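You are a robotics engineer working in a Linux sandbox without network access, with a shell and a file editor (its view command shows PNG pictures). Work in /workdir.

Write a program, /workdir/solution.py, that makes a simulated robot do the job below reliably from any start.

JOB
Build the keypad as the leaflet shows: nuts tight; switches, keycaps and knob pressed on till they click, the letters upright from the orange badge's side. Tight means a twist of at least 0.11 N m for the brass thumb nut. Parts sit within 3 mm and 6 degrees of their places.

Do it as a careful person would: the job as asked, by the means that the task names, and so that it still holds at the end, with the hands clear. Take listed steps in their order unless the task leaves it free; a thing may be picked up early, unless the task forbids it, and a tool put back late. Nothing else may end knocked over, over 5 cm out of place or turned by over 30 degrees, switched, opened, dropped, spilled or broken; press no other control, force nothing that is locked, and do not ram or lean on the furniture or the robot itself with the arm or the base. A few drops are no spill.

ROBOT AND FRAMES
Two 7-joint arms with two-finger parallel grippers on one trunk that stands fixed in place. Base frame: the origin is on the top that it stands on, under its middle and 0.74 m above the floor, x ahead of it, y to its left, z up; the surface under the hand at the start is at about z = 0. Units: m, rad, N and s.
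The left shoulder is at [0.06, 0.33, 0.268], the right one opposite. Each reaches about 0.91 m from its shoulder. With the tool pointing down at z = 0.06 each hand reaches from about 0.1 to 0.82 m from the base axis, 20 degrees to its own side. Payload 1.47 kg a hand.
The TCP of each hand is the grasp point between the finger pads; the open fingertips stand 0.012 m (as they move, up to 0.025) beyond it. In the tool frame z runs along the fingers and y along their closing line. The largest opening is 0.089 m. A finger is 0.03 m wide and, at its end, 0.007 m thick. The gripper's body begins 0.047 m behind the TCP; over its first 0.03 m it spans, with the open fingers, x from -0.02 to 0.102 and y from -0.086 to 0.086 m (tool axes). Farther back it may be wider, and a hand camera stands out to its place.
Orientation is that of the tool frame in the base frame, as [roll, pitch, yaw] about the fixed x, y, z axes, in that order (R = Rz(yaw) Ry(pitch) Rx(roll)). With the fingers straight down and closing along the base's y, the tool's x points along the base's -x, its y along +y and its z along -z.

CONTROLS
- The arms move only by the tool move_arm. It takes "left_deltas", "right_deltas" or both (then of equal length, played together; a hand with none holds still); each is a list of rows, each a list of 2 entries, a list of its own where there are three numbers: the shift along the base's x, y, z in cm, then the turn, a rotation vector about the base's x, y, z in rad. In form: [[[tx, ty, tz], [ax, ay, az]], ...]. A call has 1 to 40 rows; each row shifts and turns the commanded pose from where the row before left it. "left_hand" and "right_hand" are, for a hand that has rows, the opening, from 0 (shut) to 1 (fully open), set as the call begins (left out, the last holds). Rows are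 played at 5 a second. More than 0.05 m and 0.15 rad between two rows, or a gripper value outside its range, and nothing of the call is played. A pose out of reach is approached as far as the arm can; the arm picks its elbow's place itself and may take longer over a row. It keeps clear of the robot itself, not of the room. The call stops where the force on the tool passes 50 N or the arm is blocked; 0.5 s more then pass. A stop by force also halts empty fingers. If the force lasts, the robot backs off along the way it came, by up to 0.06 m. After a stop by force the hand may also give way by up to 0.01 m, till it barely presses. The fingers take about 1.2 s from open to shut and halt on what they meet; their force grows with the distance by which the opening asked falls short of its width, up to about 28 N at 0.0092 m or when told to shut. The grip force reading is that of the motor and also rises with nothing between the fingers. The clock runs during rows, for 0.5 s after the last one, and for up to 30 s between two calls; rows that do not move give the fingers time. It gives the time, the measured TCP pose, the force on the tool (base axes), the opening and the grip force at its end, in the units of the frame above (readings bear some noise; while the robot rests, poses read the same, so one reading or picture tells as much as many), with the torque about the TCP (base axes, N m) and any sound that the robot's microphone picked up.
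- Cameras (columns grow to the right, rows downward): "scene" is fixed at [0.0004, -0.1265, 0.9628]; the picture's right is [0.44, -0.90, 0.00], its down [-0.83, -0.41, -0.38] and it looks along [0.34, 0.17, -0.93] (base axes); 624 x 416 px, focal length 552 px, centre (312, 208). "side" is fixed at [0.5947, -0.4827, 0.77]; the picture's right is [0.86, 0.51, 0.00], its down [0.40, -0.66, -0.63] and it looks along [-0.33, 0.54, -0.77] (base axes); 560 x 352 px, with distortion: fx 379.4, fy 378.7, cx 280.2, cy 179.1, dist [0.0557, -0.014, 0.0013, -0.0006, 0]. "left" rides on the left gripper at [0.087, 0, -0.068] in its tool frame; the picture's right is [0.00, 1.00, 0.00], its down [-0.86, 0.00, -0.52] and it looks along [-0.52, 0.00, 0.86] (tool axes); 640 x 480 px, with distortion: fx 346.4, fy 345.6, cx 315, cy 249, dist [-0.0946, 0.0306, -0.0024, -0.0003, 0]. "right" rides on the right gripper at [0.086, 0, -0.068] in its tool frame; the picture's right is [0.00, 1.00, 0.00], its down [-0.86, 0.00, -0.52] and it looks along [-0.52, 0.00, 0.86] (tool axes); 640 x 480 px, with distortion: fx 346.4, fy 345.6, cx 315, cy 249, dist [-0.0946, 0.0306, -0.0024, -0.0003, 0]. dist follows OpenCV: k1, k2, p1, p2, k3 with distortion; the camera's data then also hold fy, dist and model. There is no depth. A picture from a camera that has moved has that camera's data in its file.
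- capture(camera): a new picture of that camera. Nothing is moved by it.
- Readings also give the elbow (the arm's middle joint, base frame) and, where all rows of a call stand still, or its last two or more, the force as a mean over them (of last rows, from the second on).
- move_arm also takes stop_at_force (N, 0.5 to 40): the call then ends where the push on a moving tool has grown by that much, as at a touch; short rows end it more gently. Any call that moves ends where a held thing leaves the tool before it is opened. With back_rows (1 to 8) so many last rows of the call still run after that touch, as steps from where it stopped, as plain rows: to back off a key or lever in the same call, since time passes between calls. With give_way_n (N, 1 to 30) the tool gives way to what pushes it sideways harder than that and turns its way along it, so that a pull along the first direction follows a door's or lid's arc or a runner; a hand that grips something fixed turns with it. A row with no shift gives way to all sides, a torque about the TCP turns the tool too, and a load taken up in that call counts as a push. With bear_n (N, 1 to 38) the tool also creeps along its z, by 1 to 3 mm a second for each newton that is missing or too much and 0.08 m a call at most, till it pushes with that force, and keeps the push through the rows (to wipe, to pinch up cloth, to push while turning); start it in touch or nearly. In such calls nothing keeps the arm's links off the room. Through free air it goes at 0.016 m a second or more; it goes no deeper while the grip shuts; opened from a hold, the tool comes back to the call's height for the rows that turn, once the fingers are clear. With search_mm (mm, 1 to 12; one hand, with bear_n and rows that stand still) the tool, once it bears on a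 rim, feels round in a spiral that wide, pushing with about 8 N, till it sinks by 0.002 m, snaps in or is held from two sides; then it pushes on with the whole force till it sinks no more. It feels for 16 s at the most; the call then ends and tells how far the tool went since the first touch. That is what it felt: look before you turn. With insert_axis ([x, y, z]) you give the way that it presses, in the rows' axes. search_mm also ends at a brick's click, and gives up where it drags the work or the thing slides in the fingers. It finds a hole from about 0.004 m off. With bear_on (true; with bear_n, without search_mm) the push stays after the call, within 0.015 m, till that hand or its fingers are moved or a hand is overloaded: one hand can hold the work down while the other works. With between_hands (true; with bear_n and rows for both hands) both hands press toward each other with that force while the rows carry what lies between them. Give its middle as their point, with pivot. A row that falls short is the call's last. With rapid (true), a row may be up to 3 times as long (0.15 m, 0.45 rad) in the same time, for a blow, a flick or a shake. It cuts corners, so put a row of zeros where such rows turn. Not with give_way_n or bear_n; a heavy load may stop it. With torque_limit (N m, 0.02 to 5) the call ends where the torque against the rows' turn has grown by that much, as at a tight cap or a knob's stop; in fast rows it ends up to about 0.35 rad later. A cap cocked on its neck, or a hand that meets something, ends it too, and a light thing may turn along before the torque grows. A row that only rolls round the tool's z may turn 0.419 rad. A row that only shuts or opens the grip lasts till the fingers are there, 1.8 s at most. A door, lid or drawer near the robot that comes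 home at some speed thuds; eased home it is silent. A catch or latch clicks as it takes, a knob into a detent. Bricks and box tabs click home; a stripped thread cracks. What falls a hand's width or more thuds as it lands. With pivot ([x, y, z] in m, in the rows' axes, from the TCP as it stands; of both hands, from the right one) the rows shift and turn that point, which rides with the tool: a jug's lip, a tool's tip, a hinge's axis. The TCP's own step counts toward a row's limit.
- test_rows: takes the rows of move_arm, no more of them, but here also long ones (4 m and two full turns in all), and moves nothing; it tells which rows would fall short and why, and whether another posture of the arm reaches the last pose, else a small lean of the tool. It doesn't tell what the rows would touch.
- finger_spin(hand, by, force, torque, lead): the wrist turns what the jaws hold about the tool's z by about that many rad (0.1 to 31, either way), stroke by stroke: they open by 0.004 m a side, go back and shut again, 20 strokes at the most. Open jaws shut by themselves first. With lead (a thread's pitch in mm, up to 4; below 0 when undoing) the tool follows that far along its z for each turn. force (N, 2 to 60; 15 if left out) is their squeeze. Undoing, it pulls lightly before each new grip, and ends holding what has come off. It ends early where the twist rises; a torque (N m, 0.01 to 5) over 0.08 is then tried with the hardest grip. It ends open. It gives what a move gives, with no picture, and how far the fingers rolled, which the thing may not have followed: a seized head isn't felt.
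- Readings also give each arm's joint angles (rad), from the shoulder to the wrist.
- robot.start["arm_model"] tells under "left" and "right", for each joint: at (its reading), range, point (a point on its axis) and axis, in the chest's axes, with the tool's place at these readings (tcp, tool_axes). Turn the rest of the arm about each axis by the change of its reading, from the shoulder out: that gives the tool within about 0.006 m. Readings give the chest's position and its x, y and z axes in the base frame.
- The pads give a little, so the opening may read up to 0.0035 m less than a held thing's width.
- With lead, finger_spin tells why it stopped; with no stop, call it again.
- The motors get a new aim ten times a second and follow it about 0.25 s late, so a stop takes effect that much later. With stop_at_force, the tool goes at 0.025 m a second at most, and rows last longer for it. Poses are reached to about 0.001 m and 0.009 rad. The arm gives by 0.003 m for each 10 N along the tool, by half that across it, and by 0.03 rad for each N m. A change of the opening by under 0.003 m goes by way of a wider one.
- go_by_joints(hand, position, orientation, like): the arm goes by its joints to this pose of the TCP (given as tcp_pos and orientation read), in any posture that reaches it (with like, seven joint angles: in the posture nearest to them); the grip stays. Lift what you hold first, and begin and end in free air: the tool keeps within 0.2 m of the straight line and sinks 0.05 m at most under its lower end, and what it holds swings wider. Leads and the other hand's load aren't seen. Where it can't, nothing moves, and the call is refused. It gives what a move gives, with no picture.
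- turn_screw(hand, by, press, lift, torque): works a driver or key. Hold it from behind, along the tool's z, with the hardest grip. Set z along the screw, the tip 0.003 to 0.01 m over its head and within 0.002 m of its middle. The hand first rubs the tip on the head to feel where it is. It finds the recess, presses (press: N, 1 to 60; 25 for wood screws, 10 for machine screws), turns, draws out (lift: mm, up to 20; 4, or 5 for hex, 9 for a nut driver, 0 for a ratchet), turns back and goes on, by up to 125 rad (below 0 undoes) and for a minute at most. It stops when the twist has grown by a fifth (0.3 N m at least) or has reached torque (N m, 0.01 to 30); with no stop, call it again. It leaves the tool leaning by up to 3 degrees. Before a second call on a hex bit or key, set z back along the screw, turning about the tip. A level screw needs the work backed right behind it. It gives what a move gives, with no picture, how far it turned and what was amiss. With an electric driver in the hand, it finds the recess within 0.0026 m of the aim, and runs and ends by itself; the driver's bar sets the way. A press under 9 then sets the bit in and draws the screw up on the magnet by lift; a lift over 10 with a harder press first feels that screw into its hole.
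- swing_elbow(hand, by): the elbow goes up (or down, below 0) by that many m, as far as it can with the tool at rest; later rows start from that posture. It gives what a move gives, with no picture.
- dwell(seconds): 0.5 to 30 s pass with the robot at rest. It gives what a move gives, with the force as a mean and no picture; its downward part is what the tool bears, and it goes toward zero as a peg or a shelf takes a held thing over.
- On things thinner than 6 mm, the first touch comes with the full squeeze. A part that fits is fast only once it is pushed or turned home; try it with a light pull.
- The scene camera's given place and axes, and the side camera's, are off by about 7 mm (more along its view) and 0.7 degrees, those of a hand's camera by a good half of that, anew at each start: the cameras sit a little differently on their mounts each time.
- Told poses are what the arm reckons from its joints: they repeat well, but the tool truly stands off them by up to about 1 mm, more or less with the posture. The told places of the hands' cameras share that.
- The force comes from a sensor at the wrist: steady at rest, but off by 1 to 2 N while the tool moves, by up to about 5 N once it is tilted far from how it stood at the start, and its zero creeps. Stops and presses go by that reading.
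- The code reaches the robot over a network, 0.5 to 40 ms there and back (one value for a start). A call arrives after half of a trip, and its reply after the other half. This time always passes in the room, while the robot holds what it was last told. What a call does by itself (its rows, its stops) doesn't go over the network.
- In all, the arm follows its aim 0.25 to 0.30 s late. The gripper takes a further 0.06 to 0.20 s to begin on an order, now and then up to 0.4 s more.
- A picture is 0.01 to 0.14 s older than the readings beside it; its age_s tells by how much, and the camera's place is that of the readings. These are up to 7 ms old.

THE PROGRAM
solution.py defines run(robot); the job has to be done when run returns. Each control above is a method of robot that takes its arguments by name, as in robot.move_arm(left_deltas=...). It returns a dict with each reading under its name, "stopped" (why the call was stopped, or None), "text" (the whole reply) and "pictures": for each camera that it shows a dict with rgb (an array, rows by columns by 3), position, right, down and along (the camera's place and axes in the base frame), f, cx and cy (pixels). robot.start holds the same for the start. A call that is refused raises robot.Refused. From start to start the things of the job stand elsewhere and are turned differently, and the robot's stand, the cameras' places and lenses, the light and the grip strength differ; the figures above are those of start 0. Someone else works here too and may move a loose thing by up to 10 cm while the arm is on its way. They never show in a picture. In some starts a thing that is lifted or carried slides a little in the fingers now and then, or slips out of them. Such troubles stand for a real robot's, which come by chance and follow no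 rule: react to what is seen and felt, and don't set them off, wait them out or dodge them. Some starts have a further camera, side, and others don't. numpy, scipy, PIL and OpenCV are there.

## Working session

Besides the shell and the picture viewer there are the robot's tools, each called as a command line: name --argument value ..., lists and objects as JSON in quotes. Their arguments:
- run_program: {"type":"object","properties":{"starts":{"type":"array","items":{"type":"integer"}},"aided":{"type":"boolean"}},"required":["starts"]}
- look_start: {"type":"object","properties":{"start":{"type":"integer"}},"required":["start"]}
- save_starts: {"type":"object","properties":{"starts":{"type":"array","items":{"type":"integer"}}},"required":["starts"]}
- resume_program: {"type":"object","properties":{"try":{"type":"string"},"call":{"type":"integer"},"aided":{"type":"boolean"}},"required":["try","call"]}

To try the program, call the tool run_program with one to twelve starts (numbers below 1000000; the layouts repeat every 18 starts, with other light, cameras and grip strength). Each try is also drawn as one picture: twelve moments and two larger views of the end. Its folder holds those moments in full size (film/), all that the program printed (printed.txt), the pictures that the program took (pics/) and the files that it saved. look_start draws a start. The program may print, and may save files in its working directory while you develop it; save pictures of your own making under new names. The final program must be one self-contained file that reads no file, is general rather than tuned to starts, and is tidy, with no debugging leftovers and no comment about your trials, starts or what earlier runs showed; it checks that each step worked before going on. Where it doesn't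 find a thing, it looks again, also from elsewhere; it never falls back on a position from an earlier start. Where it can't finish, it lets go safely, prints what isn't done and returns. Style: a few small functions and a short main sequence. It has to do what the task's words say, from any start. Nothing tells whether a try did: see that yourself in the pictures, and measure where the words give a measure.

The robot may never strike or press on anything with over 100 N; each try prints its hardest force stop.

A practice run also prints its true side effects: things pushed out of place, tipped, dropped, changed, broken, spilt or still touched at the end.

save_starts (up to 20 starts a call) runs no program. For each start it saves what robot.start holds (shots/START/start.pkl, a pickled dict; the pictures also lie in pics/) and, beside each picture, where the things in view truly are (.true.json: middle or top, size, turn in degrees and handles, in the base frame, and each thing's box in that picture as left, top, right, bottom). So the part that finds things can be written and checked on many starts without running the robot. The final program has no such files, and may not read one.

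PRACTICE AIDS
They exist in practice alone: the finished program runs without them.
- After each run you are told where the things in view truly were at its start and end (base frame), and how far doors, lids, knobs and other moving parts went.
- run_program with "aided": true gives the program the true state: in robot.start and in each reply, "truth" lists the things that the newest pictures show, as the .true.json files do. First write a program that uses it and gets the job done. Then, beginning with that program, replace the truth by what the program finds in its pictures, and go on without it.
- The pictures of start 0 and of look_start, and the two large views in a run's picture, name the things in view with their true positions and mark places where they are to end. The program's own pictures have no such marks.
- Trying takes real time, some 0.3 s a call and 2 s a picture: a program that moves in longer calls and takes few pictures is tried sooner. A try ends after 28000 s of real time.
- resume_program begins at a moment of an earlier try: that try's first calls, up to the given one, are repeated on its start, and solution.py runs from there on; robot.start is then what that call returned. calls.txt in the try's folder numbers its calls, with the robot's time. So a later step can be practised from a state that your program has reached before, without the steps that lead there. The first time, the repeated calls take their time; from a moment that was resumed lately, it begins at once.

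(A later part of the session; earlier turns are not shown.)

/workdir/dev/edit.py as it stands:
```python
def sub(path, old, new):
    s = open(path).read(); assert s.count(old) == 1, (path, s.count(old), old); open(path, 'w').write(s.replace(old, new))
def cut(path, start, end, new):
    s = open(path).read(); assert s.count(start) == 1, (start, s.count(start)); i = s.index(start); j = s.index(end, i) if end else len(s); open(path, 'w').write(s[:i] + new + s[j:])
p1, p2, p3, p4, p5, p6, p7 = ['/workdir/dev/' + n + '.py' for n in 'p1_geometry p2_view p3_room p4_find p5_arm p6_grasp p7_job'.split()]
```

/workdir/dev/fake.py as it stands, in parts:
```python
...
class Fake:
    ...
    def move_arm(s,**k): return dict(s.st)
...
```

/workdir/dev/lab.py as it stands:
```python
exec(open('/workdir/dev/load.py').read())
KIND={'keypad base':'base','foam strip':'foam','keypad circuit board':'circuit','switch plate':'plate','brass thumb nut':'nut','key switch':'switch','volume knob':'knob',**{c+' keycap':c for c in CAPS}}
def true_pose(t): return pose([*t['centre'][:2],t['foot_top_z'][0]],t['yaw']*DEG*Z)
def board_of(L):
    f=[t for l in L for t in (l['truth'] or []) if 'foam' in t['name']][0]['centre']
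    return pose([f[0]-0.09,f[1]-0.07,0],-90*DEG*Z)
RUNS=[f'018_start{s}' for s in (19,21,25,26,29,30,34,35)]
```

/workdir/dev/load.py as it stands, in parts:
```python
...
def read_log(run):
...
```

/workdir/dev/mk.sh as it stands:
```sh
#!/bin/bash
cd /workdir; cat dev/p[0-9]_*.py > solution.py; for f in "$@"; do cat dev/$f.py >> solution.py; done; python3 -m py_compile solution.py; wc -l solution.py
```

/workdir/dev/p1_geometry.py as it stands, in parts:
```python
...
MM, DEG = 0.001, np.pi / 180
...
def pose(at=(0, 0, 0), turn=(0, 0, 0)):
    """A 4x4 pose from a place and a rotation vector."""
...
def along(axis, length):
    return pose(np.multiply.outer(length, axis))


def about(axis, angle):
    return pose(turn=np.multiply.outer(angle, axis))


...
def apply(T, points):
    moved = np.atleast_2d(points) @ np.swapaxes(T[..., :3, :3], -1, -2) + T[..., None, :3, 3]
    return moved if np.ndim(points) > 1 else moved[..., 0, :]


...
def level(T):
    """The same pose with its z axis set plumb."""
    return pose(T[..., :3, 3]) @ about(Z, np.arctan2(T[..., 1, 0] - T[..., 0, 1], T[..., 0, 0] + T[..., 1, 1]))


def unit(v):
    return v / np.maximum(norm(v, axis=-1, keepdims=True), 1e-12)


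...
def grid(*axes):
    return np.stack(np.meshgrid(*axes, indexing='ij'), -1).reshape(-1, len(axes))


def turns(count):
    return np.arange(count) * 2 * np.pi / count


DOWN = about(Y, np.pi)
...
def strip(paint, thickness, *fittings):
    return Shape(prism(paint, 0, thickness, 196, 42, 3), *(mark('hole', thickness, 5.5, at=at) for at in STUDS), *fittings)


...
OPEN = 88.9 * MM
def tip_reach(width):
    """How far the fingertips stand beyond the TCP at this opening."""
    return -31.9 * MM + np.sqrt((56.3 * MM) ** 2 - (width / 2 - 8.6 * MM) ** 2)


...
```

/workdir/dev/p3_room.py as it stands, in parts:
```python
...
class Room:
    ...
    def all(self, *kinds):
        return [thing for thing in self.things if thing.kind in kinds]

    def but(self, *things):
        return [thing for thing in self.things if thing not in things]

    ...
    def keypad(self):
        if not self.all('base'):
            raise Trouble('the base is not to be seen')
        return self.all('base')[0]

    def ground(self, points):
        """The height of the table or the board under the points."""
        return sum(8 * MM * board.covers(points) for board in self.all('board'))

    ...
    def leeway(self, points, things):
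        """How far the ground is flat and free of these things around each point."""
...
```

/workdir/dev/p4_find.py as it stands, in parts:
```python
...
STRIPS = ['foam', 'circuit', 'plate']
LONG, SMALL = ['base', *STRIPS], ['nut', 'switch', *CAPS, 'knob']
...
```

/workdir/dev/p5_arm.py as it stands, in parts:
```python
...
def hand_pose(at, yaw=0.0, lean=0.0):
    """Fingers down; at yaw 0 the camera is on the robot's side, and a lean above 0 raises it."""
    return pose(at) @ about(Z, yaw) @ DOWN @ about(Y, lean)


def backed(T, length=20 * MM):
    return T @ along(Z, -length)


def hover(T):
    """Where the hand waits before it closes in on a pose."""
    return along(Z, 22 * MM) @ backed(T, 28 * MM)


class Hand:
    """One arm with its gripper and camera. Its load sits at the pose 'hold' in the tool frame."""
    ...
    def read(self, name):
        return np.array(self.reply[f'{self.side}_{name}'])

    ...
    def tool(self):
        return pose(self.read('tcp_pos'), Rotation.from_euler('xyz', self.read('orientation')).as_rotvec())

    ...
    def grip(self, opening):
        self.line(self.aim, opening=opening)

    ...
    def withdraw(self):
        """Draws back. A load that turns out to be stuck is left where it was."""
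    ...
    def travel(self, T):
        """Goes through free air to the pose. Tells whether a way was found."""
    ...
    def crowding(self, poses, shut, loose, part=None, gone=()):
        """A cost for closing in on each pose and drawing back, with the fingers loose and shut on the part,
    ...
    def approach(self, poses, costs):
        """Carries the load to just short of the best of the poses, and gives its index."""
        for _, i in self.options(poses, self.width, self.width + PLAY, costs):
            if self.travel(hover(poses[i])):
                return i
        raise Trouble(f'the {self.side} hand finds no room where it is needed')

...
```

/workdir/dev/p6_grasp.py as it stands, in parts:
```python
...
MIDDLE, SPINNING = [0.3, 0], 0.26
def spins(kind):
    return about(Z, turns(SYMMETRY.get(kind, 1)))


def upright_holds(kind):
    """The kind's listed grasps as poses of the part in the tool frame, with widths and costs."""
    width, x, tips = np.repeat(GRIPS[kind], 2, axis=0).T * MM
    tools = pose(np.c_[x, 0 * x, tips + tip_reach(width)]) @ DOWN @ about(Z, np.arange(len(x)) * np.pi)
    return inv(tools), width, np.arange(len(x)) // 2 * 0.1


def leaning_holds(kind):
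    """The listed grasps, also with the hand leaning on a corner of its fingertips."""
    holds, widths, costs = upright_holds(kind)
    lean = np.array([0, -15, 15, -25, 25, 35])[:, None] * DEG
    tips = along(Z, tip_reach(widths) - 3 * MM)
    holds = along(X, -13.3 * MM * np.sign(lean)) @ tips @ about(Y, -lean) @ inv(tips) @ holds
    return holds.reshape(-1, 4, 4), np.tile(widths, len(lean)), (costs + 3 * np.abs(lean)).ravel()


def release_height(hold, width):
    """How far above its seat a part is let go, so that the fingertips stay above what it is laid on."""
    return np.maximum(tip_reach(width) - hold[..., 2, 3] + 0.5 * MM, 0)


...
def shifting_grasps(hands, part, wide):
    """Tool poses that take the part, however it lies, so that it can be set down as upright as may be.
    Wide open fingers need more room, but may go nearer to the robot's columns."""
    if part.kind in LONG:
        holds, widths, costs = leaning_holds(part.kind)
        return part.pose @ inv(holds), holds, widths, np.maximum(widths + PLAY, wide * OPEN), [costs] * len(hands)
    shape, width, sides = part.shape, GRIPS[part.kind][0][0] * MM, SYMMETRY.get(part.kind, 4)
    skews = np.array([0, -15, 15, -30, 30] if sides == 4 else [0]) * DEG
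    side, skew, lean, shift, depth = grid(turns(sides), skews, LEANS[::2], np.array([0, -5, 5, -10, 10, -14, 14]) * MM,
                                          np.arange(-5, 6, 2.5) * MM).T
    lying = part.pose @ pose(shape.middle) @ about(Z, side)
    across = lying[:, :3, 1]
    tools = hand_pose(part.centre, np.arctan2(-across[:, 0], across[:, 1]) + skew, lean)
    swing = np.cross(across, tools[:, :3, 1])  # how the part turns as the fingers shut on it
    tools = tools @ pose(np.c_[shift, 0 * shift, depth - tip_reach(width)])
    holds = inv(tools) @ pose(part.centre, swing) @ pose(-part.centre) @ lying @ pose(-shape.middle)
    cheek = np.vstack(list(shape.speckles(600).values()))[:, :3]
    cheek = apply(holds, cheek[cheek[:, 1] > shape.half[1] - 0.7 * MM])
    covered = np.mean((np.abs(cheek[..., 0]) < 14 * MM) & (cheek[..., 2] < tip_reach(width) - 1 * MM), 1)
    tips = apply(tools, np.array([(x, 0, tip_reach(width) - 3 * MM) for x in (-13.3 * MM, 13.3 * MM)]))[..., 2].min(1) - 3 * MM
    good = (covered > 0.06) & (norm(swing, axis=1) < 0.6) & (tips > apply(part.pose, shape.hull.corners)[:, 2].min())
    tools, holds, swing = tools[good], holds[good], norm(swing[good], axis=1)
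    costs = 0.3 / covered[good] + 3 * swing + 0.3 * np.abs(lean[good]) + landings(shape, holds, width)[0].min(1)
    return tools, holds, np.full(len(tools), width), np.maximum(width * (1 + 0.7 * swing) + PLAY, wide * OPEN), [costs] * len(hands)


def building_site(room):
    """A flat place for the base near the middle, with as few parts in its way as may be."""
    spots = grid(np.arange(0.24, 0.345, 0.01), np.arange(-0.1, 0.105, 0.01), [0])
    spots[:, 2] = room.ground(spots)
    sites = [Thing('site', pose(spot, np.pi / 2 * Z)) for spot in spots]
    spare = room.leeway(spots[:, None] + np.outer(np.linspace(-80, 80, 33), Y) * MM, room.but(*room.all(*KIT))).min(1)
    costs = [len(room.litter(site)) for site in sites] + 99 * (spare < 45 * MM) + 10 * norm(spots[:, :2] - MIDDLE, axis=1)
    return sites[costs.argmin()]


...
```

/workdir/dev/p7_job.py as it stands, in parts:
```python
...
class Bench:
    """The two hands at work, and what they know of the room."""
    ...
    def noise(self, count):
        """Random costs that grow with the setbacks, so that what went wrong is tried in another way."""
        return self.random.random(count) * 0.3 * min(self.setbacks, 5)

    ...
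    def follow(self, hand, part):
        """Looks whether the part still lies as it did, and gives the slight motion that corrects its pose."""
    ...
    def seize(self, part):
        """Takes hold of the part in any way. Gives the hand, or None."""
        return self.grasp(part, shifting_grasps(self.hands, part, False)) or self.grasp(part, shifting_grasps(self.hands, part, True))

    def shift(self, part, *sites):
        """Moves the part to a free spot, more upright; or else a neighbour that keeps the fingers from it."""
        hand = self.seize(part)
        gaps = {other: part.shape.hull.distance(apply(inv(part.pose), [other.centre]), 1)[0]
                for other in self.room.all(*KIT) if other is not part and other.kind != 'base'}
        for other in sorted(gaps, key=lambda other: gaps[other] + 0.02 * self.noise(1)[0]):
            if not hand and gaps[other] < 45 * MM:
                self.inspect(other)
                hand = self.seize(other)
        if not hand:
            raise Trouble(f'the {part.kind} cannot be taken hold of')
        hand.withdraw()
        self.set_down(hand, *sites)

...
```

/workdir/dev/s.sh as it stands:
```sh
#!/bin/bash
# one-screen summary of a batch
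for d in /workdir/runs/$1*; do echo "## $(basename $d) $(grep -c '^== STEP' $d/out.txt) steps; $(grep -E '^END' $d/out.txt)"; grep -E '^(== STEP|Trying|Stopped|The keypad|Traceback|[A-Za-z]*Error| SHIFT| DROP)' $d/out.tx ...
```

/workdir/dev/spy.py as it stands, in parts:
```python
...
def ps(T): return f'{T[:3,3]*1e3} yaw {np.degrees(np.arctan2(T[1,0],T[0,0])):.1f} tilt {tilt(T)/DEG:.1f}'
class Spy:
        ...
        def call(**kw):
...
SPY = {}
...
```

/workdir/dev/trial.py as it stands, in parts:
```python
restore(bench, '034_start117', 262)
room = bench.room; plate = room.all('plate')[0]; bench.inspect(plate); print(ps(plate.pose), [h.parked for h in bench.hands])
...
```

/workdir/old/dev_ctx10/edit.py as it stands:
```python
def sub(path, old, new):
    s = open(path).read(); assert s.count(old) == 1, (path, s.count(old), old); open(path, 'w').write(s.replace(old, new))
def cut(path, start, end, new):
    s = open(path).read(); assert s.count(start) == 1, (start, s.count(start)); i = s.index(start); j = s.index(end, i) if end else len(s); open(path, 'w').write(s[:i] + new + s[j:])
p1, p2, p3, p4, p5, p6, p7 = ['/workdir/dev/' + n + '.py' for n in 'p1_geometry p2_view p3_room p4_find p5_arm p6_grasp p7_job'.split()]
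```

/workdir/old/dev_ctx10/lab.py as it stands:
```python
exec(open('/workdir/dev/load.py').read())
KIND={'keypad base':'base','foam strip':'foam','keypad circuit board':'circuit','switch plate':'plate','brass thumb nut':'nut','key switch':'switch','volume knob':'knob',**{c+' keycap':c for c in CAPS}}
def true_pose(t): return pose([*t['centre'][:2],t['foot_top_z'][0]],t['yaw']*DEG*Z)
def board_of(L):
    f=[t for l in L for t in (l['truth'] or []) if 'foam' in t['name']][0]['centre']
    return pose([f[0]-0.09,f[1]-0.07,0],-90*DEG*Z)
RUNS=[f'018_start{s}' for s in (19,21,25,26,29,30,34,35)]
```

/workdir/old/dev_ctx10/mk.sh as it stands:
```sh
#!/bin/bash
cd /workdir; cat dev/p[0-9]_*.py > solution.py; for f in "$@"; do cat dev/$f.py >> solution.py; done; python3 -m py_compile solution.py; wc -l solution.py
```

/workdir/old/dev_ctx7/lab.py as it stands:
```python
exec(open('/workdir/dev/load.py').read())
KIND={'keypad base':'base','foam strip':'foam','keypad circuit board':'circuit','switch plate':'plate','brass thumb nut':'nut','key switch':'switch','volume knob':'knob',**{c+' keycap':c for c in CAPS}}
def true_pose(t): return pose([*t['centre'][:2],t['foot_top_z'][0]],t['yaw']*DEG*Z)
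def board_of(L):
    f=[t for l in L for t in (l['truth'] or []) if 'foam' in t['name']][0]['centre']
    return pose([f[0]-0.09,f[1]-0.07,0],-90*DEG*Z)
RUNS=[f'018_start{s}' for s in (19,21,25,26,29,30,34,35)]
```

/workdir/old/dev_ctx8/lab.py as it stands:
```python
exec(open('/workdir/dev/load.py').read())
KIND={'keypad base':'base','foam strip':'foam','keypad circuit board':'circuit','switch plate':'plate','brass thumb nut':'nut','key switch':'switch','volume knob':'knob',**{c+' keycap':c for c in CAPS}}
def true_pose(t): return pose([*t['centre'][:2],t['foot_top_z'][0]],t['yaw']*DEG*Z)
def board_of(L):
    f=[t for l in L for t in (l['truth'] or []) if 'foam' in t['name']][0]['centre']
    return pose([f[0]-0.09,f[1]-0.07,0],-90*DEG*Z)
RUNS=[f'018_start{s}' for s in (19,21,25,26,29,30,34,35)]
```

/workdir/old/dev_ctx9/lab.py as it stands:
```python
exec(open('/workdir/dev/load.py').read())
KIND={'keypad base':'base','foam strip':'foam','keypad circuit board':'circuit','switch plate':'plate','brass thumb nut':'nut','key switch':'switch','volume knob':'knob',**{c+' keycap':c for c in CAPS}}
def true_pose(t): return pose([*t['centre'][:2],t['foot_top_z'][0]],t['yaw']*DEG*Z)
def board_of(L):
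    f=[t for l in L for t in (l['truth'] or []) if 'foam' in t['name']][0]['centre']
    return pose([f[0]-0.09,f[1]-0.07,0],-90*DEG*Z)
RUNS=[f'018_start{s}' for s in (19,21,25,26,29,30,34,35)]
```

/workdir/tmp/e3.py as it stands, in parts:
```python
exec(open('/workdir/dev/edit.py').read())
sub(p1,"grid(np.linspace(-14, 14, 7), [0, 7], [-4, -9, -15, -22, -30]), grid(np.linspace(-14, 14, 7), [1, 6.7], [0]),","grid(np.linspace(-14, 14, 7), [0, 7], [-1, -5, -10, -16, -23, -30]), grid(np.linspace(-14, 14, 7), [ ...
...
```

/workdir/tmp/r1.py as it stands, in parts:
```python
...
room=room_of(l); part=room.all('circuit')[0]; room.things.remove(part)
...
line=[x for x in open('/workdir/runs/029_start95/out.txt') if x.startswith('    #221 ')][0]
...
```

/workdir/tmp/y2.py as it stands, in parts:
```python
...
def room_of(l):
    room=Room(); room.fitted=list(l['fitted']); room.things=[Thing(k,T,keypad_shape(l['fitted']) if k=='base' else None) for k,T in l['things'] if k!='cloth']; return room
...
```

```bash
cd /workdir; cat > tmp/e.py <<'EOF'
exec(open('/workdir/dev/edit.py').read())
cut(p6, 'def leaning_holds(kind):', 'def release_height', '''def edge_holds(strip):
    """The same for grasps anywhere along a strip. If it lies rolled, the hand may roll less, about its lower edge."""
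    thickness, roll = 2 * strip.shape.solids[0].half[2], np.arcsin(strip.pose[2, 1])
    x, turn, depth, way = grid(np.arange(-84, 85, 14) * MM, np.arange(0, abs(roll) + 4 * DEG, 6 * DEG),
                               np.array([4.5, 3.2, 2.2]) * MM, turns(2)).T
    low, width = -1 if roll > 0 else 1, 42 * MM * np.cos(turn) + thickness * np.sin(turn)
    edge = pose([0, low * 21 * MM, thickness]) @ about(X, low * turn)
    tools = edge @ pose(np.c_[x, -low * width / 2, tip_reach(width) - depth]) @ DOWN @ about(Z, way)
    return inv(tools), width, np.abs(x) / (50 * MM) + 2 * turn + 6 * MM / depth


def leaning_holds(part):
    """All the grasps for a long part, also with the hand leaning on a corner of its fingertips."""
    lists = [upright_holds(part.kind)] + ([edge_holds(part)] if part.kind in STRIPS else [])
    holds, widths, costs = map(np.concatenate, zip(*lists))
    lean = np.array([0, -15, 15, -25, 25, 35])[:, None] * DEG
    tips = along(Z, tip_reach(widths) - 3 * MM)
    holds = along(X, -13.3 * MM * np.sign(lean)) @ tips @ about(Y, -lean) @ inv(tips) @ holds
    return holds.reshape(-1, 4, 4), np.tile(widths, len(lean)), (costs + 3 * np.abs(lean)).ravel()


''')
sub(p6, 'holds, widths, costs = leaning_holds(part.kind)', 'holds, widths, costs = leaning_holds(part)')
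sub(p6, 'def building_site(room):', '''def shoves(room, strip):
    """Poses of the shut hand behind an end of the strip, the strokes that push it along from there, and their costs."""
    way, y, sink, yaw, length = grid([-1, 1], np.arange(-18, 19, 6) * MM, [0, 6 * MM], turns(4), [60 * MM, 85 * MM]).T
    ahead = np.outer(way, level(strip.pose)[:3, 0])
    ends, strokes = apply(strip.pose, np.c_[-98 * MM * way, y, 0 * y]), ahead * length[:, None]
    tips = ends - 22 * MM * ahead
    tips[:, 2] = np.maximum.reduce([ends[:, 2] - sink, room.ground(tips), room.ground(tips + strokes)]) + 0.5 * MM
    spare = np.min([room.leeway(strip.centre + strokes + lead * ahead, room.but(strip)) for lead in (60 * MM, 85 * MM)], 0)
    costs = np.maximum(40 * MM - spare, 0) / (15 * MM) + 5 * norm((strip.centre + strokes)[:, :2] - MIDDLE, axis=1) + 30 * np.abs(y)
    costs += np.maximum(tips[:, 2] - ends[:, 2], -3 * MM) / (3 * MM)
    return level(strip.pose) @ pose(-strip.pose[:3, 3]) @ pose(0 * tips), strokes, costs


def building_site(room):''')
sub(p6, "return level(strip.pose) @ pose(-strip.pose[:3, 3]) @ pose(0 * tips), strokes, costs", "return hand_pose(tips + tip_reach(0) * Z, np.arctan2(ahead[:, 1], ahead[:, 0]) + yaw), strokes, costs")
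cut(p7, '    def shift(self, part, *sites):', '        gaps = {other', '''    def shove(self, strip):
        """Pushes a strip along, so that an end comes clear of what it lies against. Tells whether that could be done."""
        tools, strokes, costs = shoves(self.room, strip)
        options = []
        for hand in self.hands:
            way = sum(hand.crowding(pose(share * strokes) @ tools, 0.0, MM, gone=[strip]) for share in (0.33, 0.67, 1)) / 3
            options += [(cost, i, hand) for cost, i in hand.options(tools, 0.0, MM, costs + way + self.noise(len(tools)))]
        for _, i, hand in sorted(options, key=lambda option: option[0]):
            if hand.travel(hover(tools[i])):
                self.follow(hand, strip)
                hand.grip(0)
                if hand.line(backed(tools[i]), tools[i], step=4 * MM, stop_at_force=4) or hand.tool[2, 3] < tools[i, 2, 3] + 2 * MM:
                    hand.line(pose(strokes[i]) @ hand.aim, step=4 * MM, stop_at_force=8)
                    hand.line(along(unit(strokes[i]), -3 * MM) @ hand.aim)
                    strip.pose = pose((hand.tool - tools[i])[:3, 3] * [0.9, 0.9, 0]) @ strip.pose
                hand.withdraw()
                self.room.surveyed = self.checked = False
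                return True
        return False

    def shift(self, part, *sites):
        """Moves the part to a free spot, more upright; or else a neighbour that keeps the fingers from it."""
        hand = self.seize(part)
        if not hand and part.kind in STRIPS and self.shove(part):
            return
''')
EOF
python3 tmp/e.py; cat tmp/r1.py; cat dev/load.py; sed -n 1,60p tmp/y2.py
```

```text
exec(open('/workdir/tmp/y2.py').read().split("if __name__")[0])
L=read_log('029_start95'); l=L[66]
st=pickle.load(open('/workdir/shots/5/start.pkl','rb'))
class R: start=st
room=room_of(l); part=room.all('circuit')[0]; room.things.remove(part)
h=Hand(R,'left',room); o=Hand(R,'right',room); h.other,o.other=o,h
import re
line=[x for x in open('/workdir/runs/029_start95/out.txt') if x.startswith('    #221 ')][0]
q=eval(re.search(r'q (\[[^]]*\])',line).group(1))
h.reply=dict(st); h.reply['left_joint angles']=q; h.reply['left_width']=0.012; h.aim=h.arm.place(np.array([q]))[0][0]
h.load=part; h.hold=inv(l['tool'])@part.pose; print(ps(h.hold), ps(room.keypad.pose), [ (t.kind,(t.centre*1e3).round()) for t in room.things])
seat=pose([0,0,14.7*MM]); seats=along(Z, release_height(h.hold, h.width)) @ seat @ spins('circuit')
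T=room.keypad.pose@seats@inv(h.hold); print(ps(T[0]),h.crowding(T,h.width,h.width+PLAY), h.arm.solve(np.vstack([T,hover(T)])))
g=h.arm.solve(hover(T))[0][0]; print(h.way_to(g), h.margins(g[None]), h.margins(np.array([q])))
import sys, pickle, glob, time, json, os
for f in sorted(glob.glob('/workdir/dev/p[0-9]_*.py')): exec(compile(open(f).read(),f,'exec'))
np.set_printoptions(precision=3, suppress=True, linewidth=200)
def told_cam(p): return with_axes(p['position'],[p['right'],p['down'],p['along']])
def told_tool(r,h): return pose(r[h+'_tcp_pos'],Rotation.from_euler('xyz',r[h+'_orientation']).as_rotvec())
def overlay(v,items,box=None,k=3,step=1.5*MM):
    """items: (shape,T)"""
    uv=np.vstack([v.edge_points(s,T)[1] for s,T in items]+[np.zeros((0,2))])
    if box is None: box=(0,0,640,480)
    elif np.isscalar(box): c=(uv.max(0)+uv.min(0))/2 if len(uv) else np.array([320,240]); box=(c[0]-box,c[1]-box,c[0]+box,c[1]+box)
    x0,y0=int(box[0]),int(box[1]); w,h=int(round(box[2]-box[0])),int(round(box[3]-box[1]))
    im=cv2.warpAffine(v.rgb[:,:,::-1].astype(np.uint8),np.array([[k,0,-k*x0+(k-1)/2],[0,k,-k*y0+(k-1)/2]],float),(k*w,k*h),flags=cv2.INTER_CUBIC)
    for u in uv: cv2.circle(im,tuple(np.round((k*(u-[x0,y0])+(k-1)/2)*16).astype(int)),12,(255,0,255),-1,cv2.LINE_AA,4)
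    return im
def sheet(ims,cols,path='/workdir/tmp/a.png'):
    h=max(i.shape[0] for i in ims); w=max(i.shape[1] for i in ims)
    out=np.zeros((-(-len(ims)//cols)*h,cols*w,3),np.uint8)
    for n,i in enumerate(ims): out[n//cols*h:n//cols*h+i.shape[0],n%cols*w:n%cols*w+i.shape[1]]=i
    cv2.imwrite(path,out)
def text(im,s,y=12):
    im=np.ascontiguousarray(im); cv2.putText(im,s,(2,y),0,0.42,(0,0,0),3); cv2.putText(im,s,(2,y),0,0.42,(255,255,255),1); return im
def read_log(run):
    out=[]
    with open(glob.glob(f'/workdir/runs/{run}/log.pkl')[0],'rb') as f:
        while True:
            try: out.append(pickle.load(f))
            except Exception: break
    casts={}
    for l in out:
        if 'cast' not in l:
            if l['cam'] not in casts: casts[l['cam']]=colour_cast(cv2.imdecode(l['pic']['rgb'],1))
            l['cast']=casts[l['cam']]
    return out
def view_of(l):
    p=dict(l['pic']); p['rgb']=cv2.imdecode(p['rgb'],1); return View(p,l['tool'],l['mount'],l['width'],l.get('cast',0.0))
def ps(T): return f'{(T[:3,3]*1e3).round(1)} {np.degrees(Rotation.from_matrix(T[:3,:3]).as_euler("xyz")).round(1)}'
def rectify(v,F,a,b,k=2.0,ticks=20,gamma=0.7):
    """plane x-y of frame F; a,b ranges in mm; a runs right, b runs up"""
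    A=np.arange(a[0],a[1],1/k); B=np.arange(b[1],b[0],-1/k)
    P=np.stack([*np.meshgrid(A,B),np.zeros((len(B),len(A)))],-1)*MM
    uv=v.project(apply(F,P)).astype(np.float32)
    im=cv2.remap(np.uint8(255*(v.rgb[:,:,::-1]/255)**gamma),uv,None,cv2.INTER_CUBIC)
    if ticks:
        o=im.copy()
        for x in range(-1000,1000,ticks):
            if a[0]<=x<a[1]: cv2.line(o,(int((x-a[0])*k),0),(int((x-a[0])*k),len(B)),(255,0,255),1); cv2.putText(im,str(x),(int((x-a[0])*k)+1,10),0,0.3,(0,0,255)); cv2.putText(o,str(x),(int((x-a[0])*k)+1,10),0,0.3,(0,0,255))
            if b[0]<=x<b[1]: cv2.line(o,(0,int((b[1]-x)*k)),(len(A),int((b[1]-x)*k)),(255,0,255),1); cv2.putText(im,str(x),(1,int((b[1]-x)*k)-1),0,0.3,(0,0,255)); cv2.putText(o,str(x),(1,int((b[1]-x)*k)-1),0,0.3,(0,0,255))
        im=cv2.addWeighted(im,0.7,o,0.3,0)
    return im
exec(open('/workdir/dev/lab.py').read())
import itertools
def keypad_shape(fitted):
    STEPS=[x for x in globals()["STEPS"] if x[0]!="nut" or "nut" in fitted]
    s=SHAPES['base']
    for (k,at,h) in STEPS[:len(fitted)]: s=s.joined(SHAPES[k],pose(np.r_[at,h]*MM))
    return s
def room_of(l):
    room=Room(); room.fitted=list(l['fitted']); room.things=[Thing(k,T,keypad_shape(l['fitted']) if k=='base' else None) for k,T in l['things'] if k!='cloth']; return room
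if __name__=='__main__':
  for r in sys.argv[1:]:
    L=read_log(r); n=0
    for tag,g in itertools.groupby(L,key=lambda l:l['tag']):
        S=list(g)
        if tag!='survey' or len(S)<8 or n>3: continue
        n+=1; V=[view_of(l) for l in S]; t=time.time(); room=room_of(S[0]); [setattr(b,"sure",n>1) for b in room.all("base")]; map_table(V,room)
        TT=[t for l in S for t in l['truth'] if t['name'] in KIND]; out=''
        for p in room.all(*KIT):
            c=[t for t in TT if KIND[t['name']]==p.kind]; u=min(c,key=lambda t:norm(t['centre']-p.centre)) if c else None
            e=norm((p.centre-u["centre"])[:2])*1e3 if u else 99
            if e>5 and p.kind!="knob": out+=f' {p.kind} e{e:.0f} {(p.centre*1e3).round().tolist()};'
        print(r,'fitted',len(room.fitted),'t',round(time.time()-t,1),len(room.all('cloth')),len(room.all(*KIT))+len(room.fitted),out)
        if 0:
            site=building_site(room); print('    site',site.centre*1e3,[p.kind for p in room.litter(site)], 'litter',[p.kind for p in room.litter(room.keypad)])
```

```bash
cd /workdir; cat > tmp/r2.py <<'EOF'
exec(open('/workdir/tmp/y2.py').read().split("if __name__")[0])
st=pickle.load(open('/workdir/shots/5/start.pkl','rb'))
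class R: start=st
def hands_for(room):
    H=[Hand(R,s,room) for s in ('left','right')]; H[0].other,H[1].other=H[1],H[0]; return H
def report(room,H,part):
    t=time.time(); out=f'{part.kind} {ps(inv(room.keypad.pose)@part.pose)}'
    tools,holds,widths,op,costs=shifting_grasps(H,part,False)
    o=sorted((c,i,h.side) for h,own in zip(H,costs) for c,i in h.options(tools,widths,op,own,part))
    out+=f' | {len(tools)} grasps {time.time()-t:.1f}s '+(f'{o[0][0]:.1f} {o[0][2]} {ps(inv(part.pose)@tools[o[0][1]])}' if o else 'NONE')
    t=time.time(); tools,strokes,costs=shoves(room,part); o=[]
    for h in H:
        way=sum(h.crowding(pose(s*strokes)@tools,0.0,MM,gone=[part]) for s in (0.33,0.67,1))/3
        o+=[(c,i,h.side) for c,i in h.options(tools,0.0,MM,costs+way)]
    o.sort(); print(out+f' | shove {time.time()-t:.1f}s '+(f'{o[0][0]:.1f} {o[0][2]} {ps(inv(room.keypad.pose)@tools[o[0][1]])} {(strokes[o[0][1]]*1e3).round()}' if o else 'NONE'))
if __name__=='__main__':
  for run in ('034_start117','034_start116'):
    L=read_log(run); l=[l for l in L if l['fitted']==['foam','circuit']][-1]; room=room_of(l); H=hands_for(room); p=room.all('plate')[0]
    report(room,H,p)
  K=room.keypad.pose; room.things=[t for t in room.things if t.kind not in SMALL]
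  for y,z,r in [(48,0,0),(-48,0,0),(-28,11.7,34),(36,9.3,-26),(-45,5.5,15),(-30,15,45)]:
    for x in (0,25,55):
      p.pose=K@pose(np.r_[x,y,z]*MM)@about(X,r*DEG); report(room,H,p)
EOF
python3 tmp/r2.py
```

```text
plate [  0.1 -27.9  10.7] [33.7  0.   0.1] | 3336 grasps 7.6s NONE | shove 2.4s 3.0 left [-119.9  -43.1   23.8] [180.    0.    0.1] [-11. -84.   0.]
plate [-101.4   33.8   10. ] [-28.2   0.3  37.8] | 2868 grasps 0.9s 3.1 left [28.  -3.7 20. ] [ 168.    0. -180.] | shove 2.0s 1.7 left [-0.2 99.1 33.3] [179.9  -0.  -52.1] [-37.  47.  -0.]
plate [ 0. 48. -0.] [-0.  0. -0.] | 528 grasps 1.2s NONE | shove 2.0s 0.5 right [120.   48.   23.9] [179.9  -0.1 -90. ] [-0. 85. -0.]
plate [25. 48.  0.] [-0.  0. -0.] | 528 grasps 1.0s 4.0 right [91.7  0.  26.3] [180. -15.   0.] | shove 2.1s 0.5 left [-95.   48.   24.1] [179.9  -0.1 -90. ] [  0. -60.   0.]
plate [55. 48.  0.] [-0.  0. -0.] | 528 grasps 0.5s 2.9 right [70.  -0.  23.5] [180.   0.   0.] | shove 2.1s 0.9 left [-65.  48.  24.] [179.9  -0.1 -90. ] [  0. -60.   0.]
plate [  0. -48.   0.] [-0.  0. -0.] | 528 grasps 1.3s NONE | shove 2.2s 0.7 right [120.  -48.   23.9] [179.9  -0.1 -90. ] [-0. 85. -0.]
plate [ 25. -48.  -0.] [-0.  0. -0.] | 528 grasps 1.0s 4.0 right [91.7  0.  26.3] [180. -15.   0.] | shove 2.1s 0.7 left [-95.  -48.   24.1] [179.9  -0.1 -90. ] [  0. -60.   0.]
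plate [ 55. -48.   0.] [-0.  0. -0.] | 528 grasps 0.5s 2.9 right [70.   0.  23.5] [180.   0.   0.] | shove 2.0s 0.8 left [-65.  -48.   24.1] [179.9  -0.1 -90. ] [  0. -60.   0.]
plate [  0.  -28.   11.7] [34.  0.  0.] | 3336 grasps 1.1s 3.3 right [ 0.   3.9 21. ] [168.   0.   0.] | shove 1.9s 0.2 left [-120.   -13.1   40. ] [-179.9   -0.1 -180. ] [  0. -85.   0.]
plate [ 25.  -28.   11.7] [34.  0.  0.] | 3336 grasps 1.6s 3.3 right [ 0.   3.9 21. ] [168.   0.   0.] | shove 1.9s 0.2 left [-95.  -13.1  40. ] [-179.9   -0.1 -180. ] [  0. -60.   0.]
plate [ 55.  -28.   11.7] [34.  0.  0.] | 3336 grasps 1.7s 3.9 right [28.   3.9 21. ] [168.   0.   0.] | shove 1.8s 0.2 left [-65.  -13.1  40. ] [179.9  -0.1 -90. ] [  0. -60.   0.]
plate [ 0.  36.   9.3] [-26.   0.   0.] | 2400 grasps 0.4s 2.2 right [ 0.  -2.1 22.5] [-174.   -0.    0.] | shove 1.8s -0.2 right [120.   41.4  24.9] [179.9   0.1  -0. ] [-0. 85. -0.]
plate [25.  36.   9.3] [-26.   0.   0.] | 2400 grasps 0.4s 2.2 right [-0.  -2.1 22.5] [-174.   -0.    0.] | shove 1.8s -0.2 left [-95.   41.4  24.9] [179.9   0.1  -0. ] [  0. -60.   0.]
plate [55.  36.   9.3] [-26.   0.   0.] | 2400 grasps 0.4s 2.3 right [ 0.  -2.1 22.5] [-174.   -0.    0.] | shove 1.8s -0.1 left [-65.   41.4  24.9] [179.9   0.1  -0. ] [  0. -60.   0.]
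plate [  0.  -45.    5.5] [15.  0.  0.] | 1932 grasps 1.1s 2.9 left [ 0.   0.  25.8] [180.   0.   0.] | shove 1.9s -0.4 right [120.  -45.   23.9] [179.9  -0.1 -90. ] [-0. 85. -0.]
plate [ 25.  -45.    5.5] [15.  0.  0.] | 1932 grasps 1.1s 2.9 left [ 0.   0.  25.8] [180.   0.   0.] | shove 1.8s -0.4 left [-95.  -45.   24.1] [179.9  -0.1 -90. ] [  0. -60.   0.]
plate [ 55.  -45.    5.5] [15.  0.  0.] | 1932 grasps 0.7s 2.9 left [ 0.  -0.  25.8] [180.   0.   0.] | shove 1.9s -0.3 left [-65.  -45.   24.1] [179.9  -0.1 -90. ] [  0. -60.   0.]
plate [  0. -30.  15.] [45.  0.  0.] | 4272 grasps 8.0s NONE | shove 1.8s -0.1 left [-120.   -21.5   41.7] [179.9  -0.1 -90. ] [  0. -85.   0.]
plate [ 25. -30.  15.] [45.  0.  0.] | 4272 grasps 7.8s 5.8 right [91.5  7.5 12.8] [143.1 -12.1   9. ] | shove 1.8s -0.1 left [-95.  -21.5  41.7] [179.9  -0.1 -90. ] [  0. -60.   0.]
plate [ 55. -30.  15.] [45.  0.  0.] | 4272 grasps 4.7s 4.7 right [70.   5.9 10.6] [144.   0.   0.] | shove 1.7s 0.0 left [-65.  -21.5  41.7] [179.9  -0.1 -90. ] [  0. -60.   0.]
```

```bash
cd /workdir; cat > tmp/e.py <<'EOF'
exec(open('/workdir/dev/edit.py').read())
cut(p6, 'def shoves(room, strip):', 'def building_site(room):', '''def shoves(room, strip):
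    """Poses of the shut hand behind an end of the strip, the strokes that push it along from there, and their costs."""
    way, y, sink, yaw, length = grid([-1, 1], np.arange(-18, 19, 6) * MM, [0, 8 * MM], turns(4), [60 * MM, 85 * MM]).T
    ahead = np.outer(way, level(strip.pose)[:3, 0])
    ends, strokes = apply(strip.pose, np.c_[-98 * MM * way, y, 0 * y]), ahead * length[:, None]
    tips = ends - 22 * MM * ahead
    ground = np.maximum(room.ground(tips), room.ground(tips + strokes))
    tips[:, 2] = np.maximum(ends[:, 2] - sink, ground) + 0.5 * MM
    spare = np.min([room.leeway(strip.centre + strokes + lead * ahead, room.but(strip)) for lead in (60 * MM, 85 * MM)], 0)
    costs = np.maximum(40 * MM - spare, 0) / (15 * MM) + 5 * norm((strip.centre + strokes)[:, :2] - MIDDLE, axis=1)
    costs += np.where(ground < ends[:, 2] + 2 * MM, 30 * np.abs(y) + (tips[:, 2] - ground) / (10 * MM), np.inf)
    return hand_pose(tips + tip_reach(0) * Z, np.arctan2(ahead[:, 1], ahead[:, 0]) + yaw), strokes, costs


''')
EOF
python3 tmp/e.py
cat > dev/drop2.py <<'EOF'


NUM = int(os.getcwd().rsplit('start', 1)[-1]) if 'start' in os.getcwd() else 0
STEPS = STEPS[:3]
DICE, LEFT = np.random.default_rng(NUM), {'foam': NUM % 2, 'circuit': 1 - NUM % 2, 'plate': 4}
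_bring = Bench.bring
def bring(self, hand, seat):
    part, keypad = hand.load, self.room.keypad
    if LEFT[part.kind] and time.time() - SPY['r'].t0 < 1500:
        LEFT[part.kind] -= 1
        hand.approach(keypad.pose @ seat @ spins(part.kind) @ inv(hand.hold), 0.0)
        off = pose([DICE.uniform(-40, 40) * MM * (DICE.random() < 0.5), DICE.uniform(-50, 50) * MM, 0]) @ about(Z, DICE.uniform(-30, 30) * DEG * (DICE.random() < 0.5))
        hand.line(keypad.pose @ off @ inv(keypad.pose) @ hand.aim)
        w = hand.width; print(f' DROP {part.kind} at {ps(inv(keypad.pose) @ hand.tool @ hand.hold)}')
        rows = {hand.side + '_deltas': [[[0, 0, 0], [0, 0, 0]]]}
        hand.robot.move_arm(**rows, **{hand.side + '_hand': min((w + 8 * MM) / OPEN, 1)})
        hand.call(hand.robot.move_arm, hand.aim, **rows, **{hand.side + '_hand': max((w - 12 * MM) / OPEN, 0)})
    _bring(self, hand, seat)
Bench.bring = bring
EOF
sed -i "s/^announce(Bench, 'shift'.*/&\nannounce(Bench, 'shove', lambda b, part: f' SHOVE {part.kind} {ps(inv(b.room.keypad.pose) @ part.pose)}')/" dev/spy.py
sed -i 's/| SHIFT| DROP)/| SHIFT| DROP| SHOVE)/; s/\/^ DROP\/{print/\/^ SHOVE\/{print s": SHOVE"; next} \/^ DROP\/{print/' dev/s.sh
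sed -i 's/^LIMIT = .*/LIMIT = 2100/' dev/spy.py; dev/mk.sh spy drop2; python3 tmp/r2.py | cut -c1-200 | head -12
```

```text
1675 solution.py
plate [  0.1 -27.9  10.7] [33.7  0.   0.1] | 3336 grasps 7.3s NONE | shove 2.4s 3.3 left [-119.9  -43.1   23.8] [180.    0.    0.1] [-11. -84.   0.]
plate [-101.4   33.8   10. ] [-28.2   0.3  37.8] | 2868 grasps 1.0s 3.1 left [28.  -3.7 20. ] [ 168.    0. -180.] | shove 2.2s 3.3 left [-205.9  -27.3   24.2] [179.9  -0.  -52.1] [ 37. -47.   0.]
plate [ 0. 48. -0.] [-0.  0. -0.] | 528 grasps 1.4s NONE | shove 2.1s 0.5 right [120.   48.   23.9] [179.9  -0.1 -90. ] [-0. 85. -0.]
plate [25. 48.  0.] [-0.  0. -0.] | 528 grasps 1.0s 4.0 right [91.7  0.  26.3] [180. -15.   0.] | shove 2.0s 0.5 left [-95.   48.   24.1] [179.9  -0.1 -90. ] [  0. -60.   0.]
plate [55. 48.  0.] [-0.  0. -0.] | 528 grasps 0.5s 2.9 right [70.  -0.  23.5] [180.   0.   0.] | shove 2.0s 0.8 left [-65.  48.  24.] [179.9  -0.1 -90. ] [  0. -60.   0.]
plate [  0. -48.   0.] [-0.  0. -0.] | 528 grasps 1.3s NONE | shove 2.1s 0.6 right [120.  -48.   23.9] [179.9  -0.1 -90. ] [-0. 85. -0.]
plate [ 25. -48.  -0.] [-0.  0. -0.] | 528 grasps 1.0s 4.0 right [91.7  0.  26.3] [180. -15.   0.] | shove 2.0s 0.6 left [-95.  -48.   24.1] [179.9  -0.1 -90. ] [  0. -60.   0.]
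plate [ 55. -48.   0.] [-0.  0. -0.] | 528 grasps 0.5s 2.9 right [70.   0.  23.5] [180.   0.   0.] | shove 2.0s 0.8 left [-65.  -48.   24.1] [179.9  -0.1 -90. ] [  0. -60.   0.]
plate [  0.  -28.   11.7] [34.  0.  0.] | 3336 grasps 1.2s 3.3 right [ 0.   3.9 21. ] [168.   0.   0.] | shove 1.8s 1.3 right [120.  -42.9  23.9] [179.9   0.1   0. ] [-0. 85. -0.]
plate [ 25.  -28.   11.7] [34.  0.  0.] | 3336 grasps 1.6s 3.3 right [ 0.   3.9 21. ] [168.   0.   0.] | shove 1.9s 1.3 left [-95.  -42.9  24.1] [-179.9   -0.1 -180. ] [  0. -60.   0.]
plate [ 55.  -28.   11.7] [34.  0.  0.] | 3336 grasps 1.7s 3.9 right [28.   3.9 21. ] [168.   0.   0.] | shove 1.9s 1.4 right [-65.  -42.9  24.1] [179.9   0.1   0. ] [  0. -60.   0.]
plate [ 0.  36.   9.3] [-26.   0.   0.] | 2400 grasps 0.5s 2.2 right [ 0.  -2.1 22.5] [-174.   -0.    0.] | shove 1.8s 0.8 right [120.   41.4  23.9] [179.9   0.1  -0. ] [-0. 85. -0.]
```

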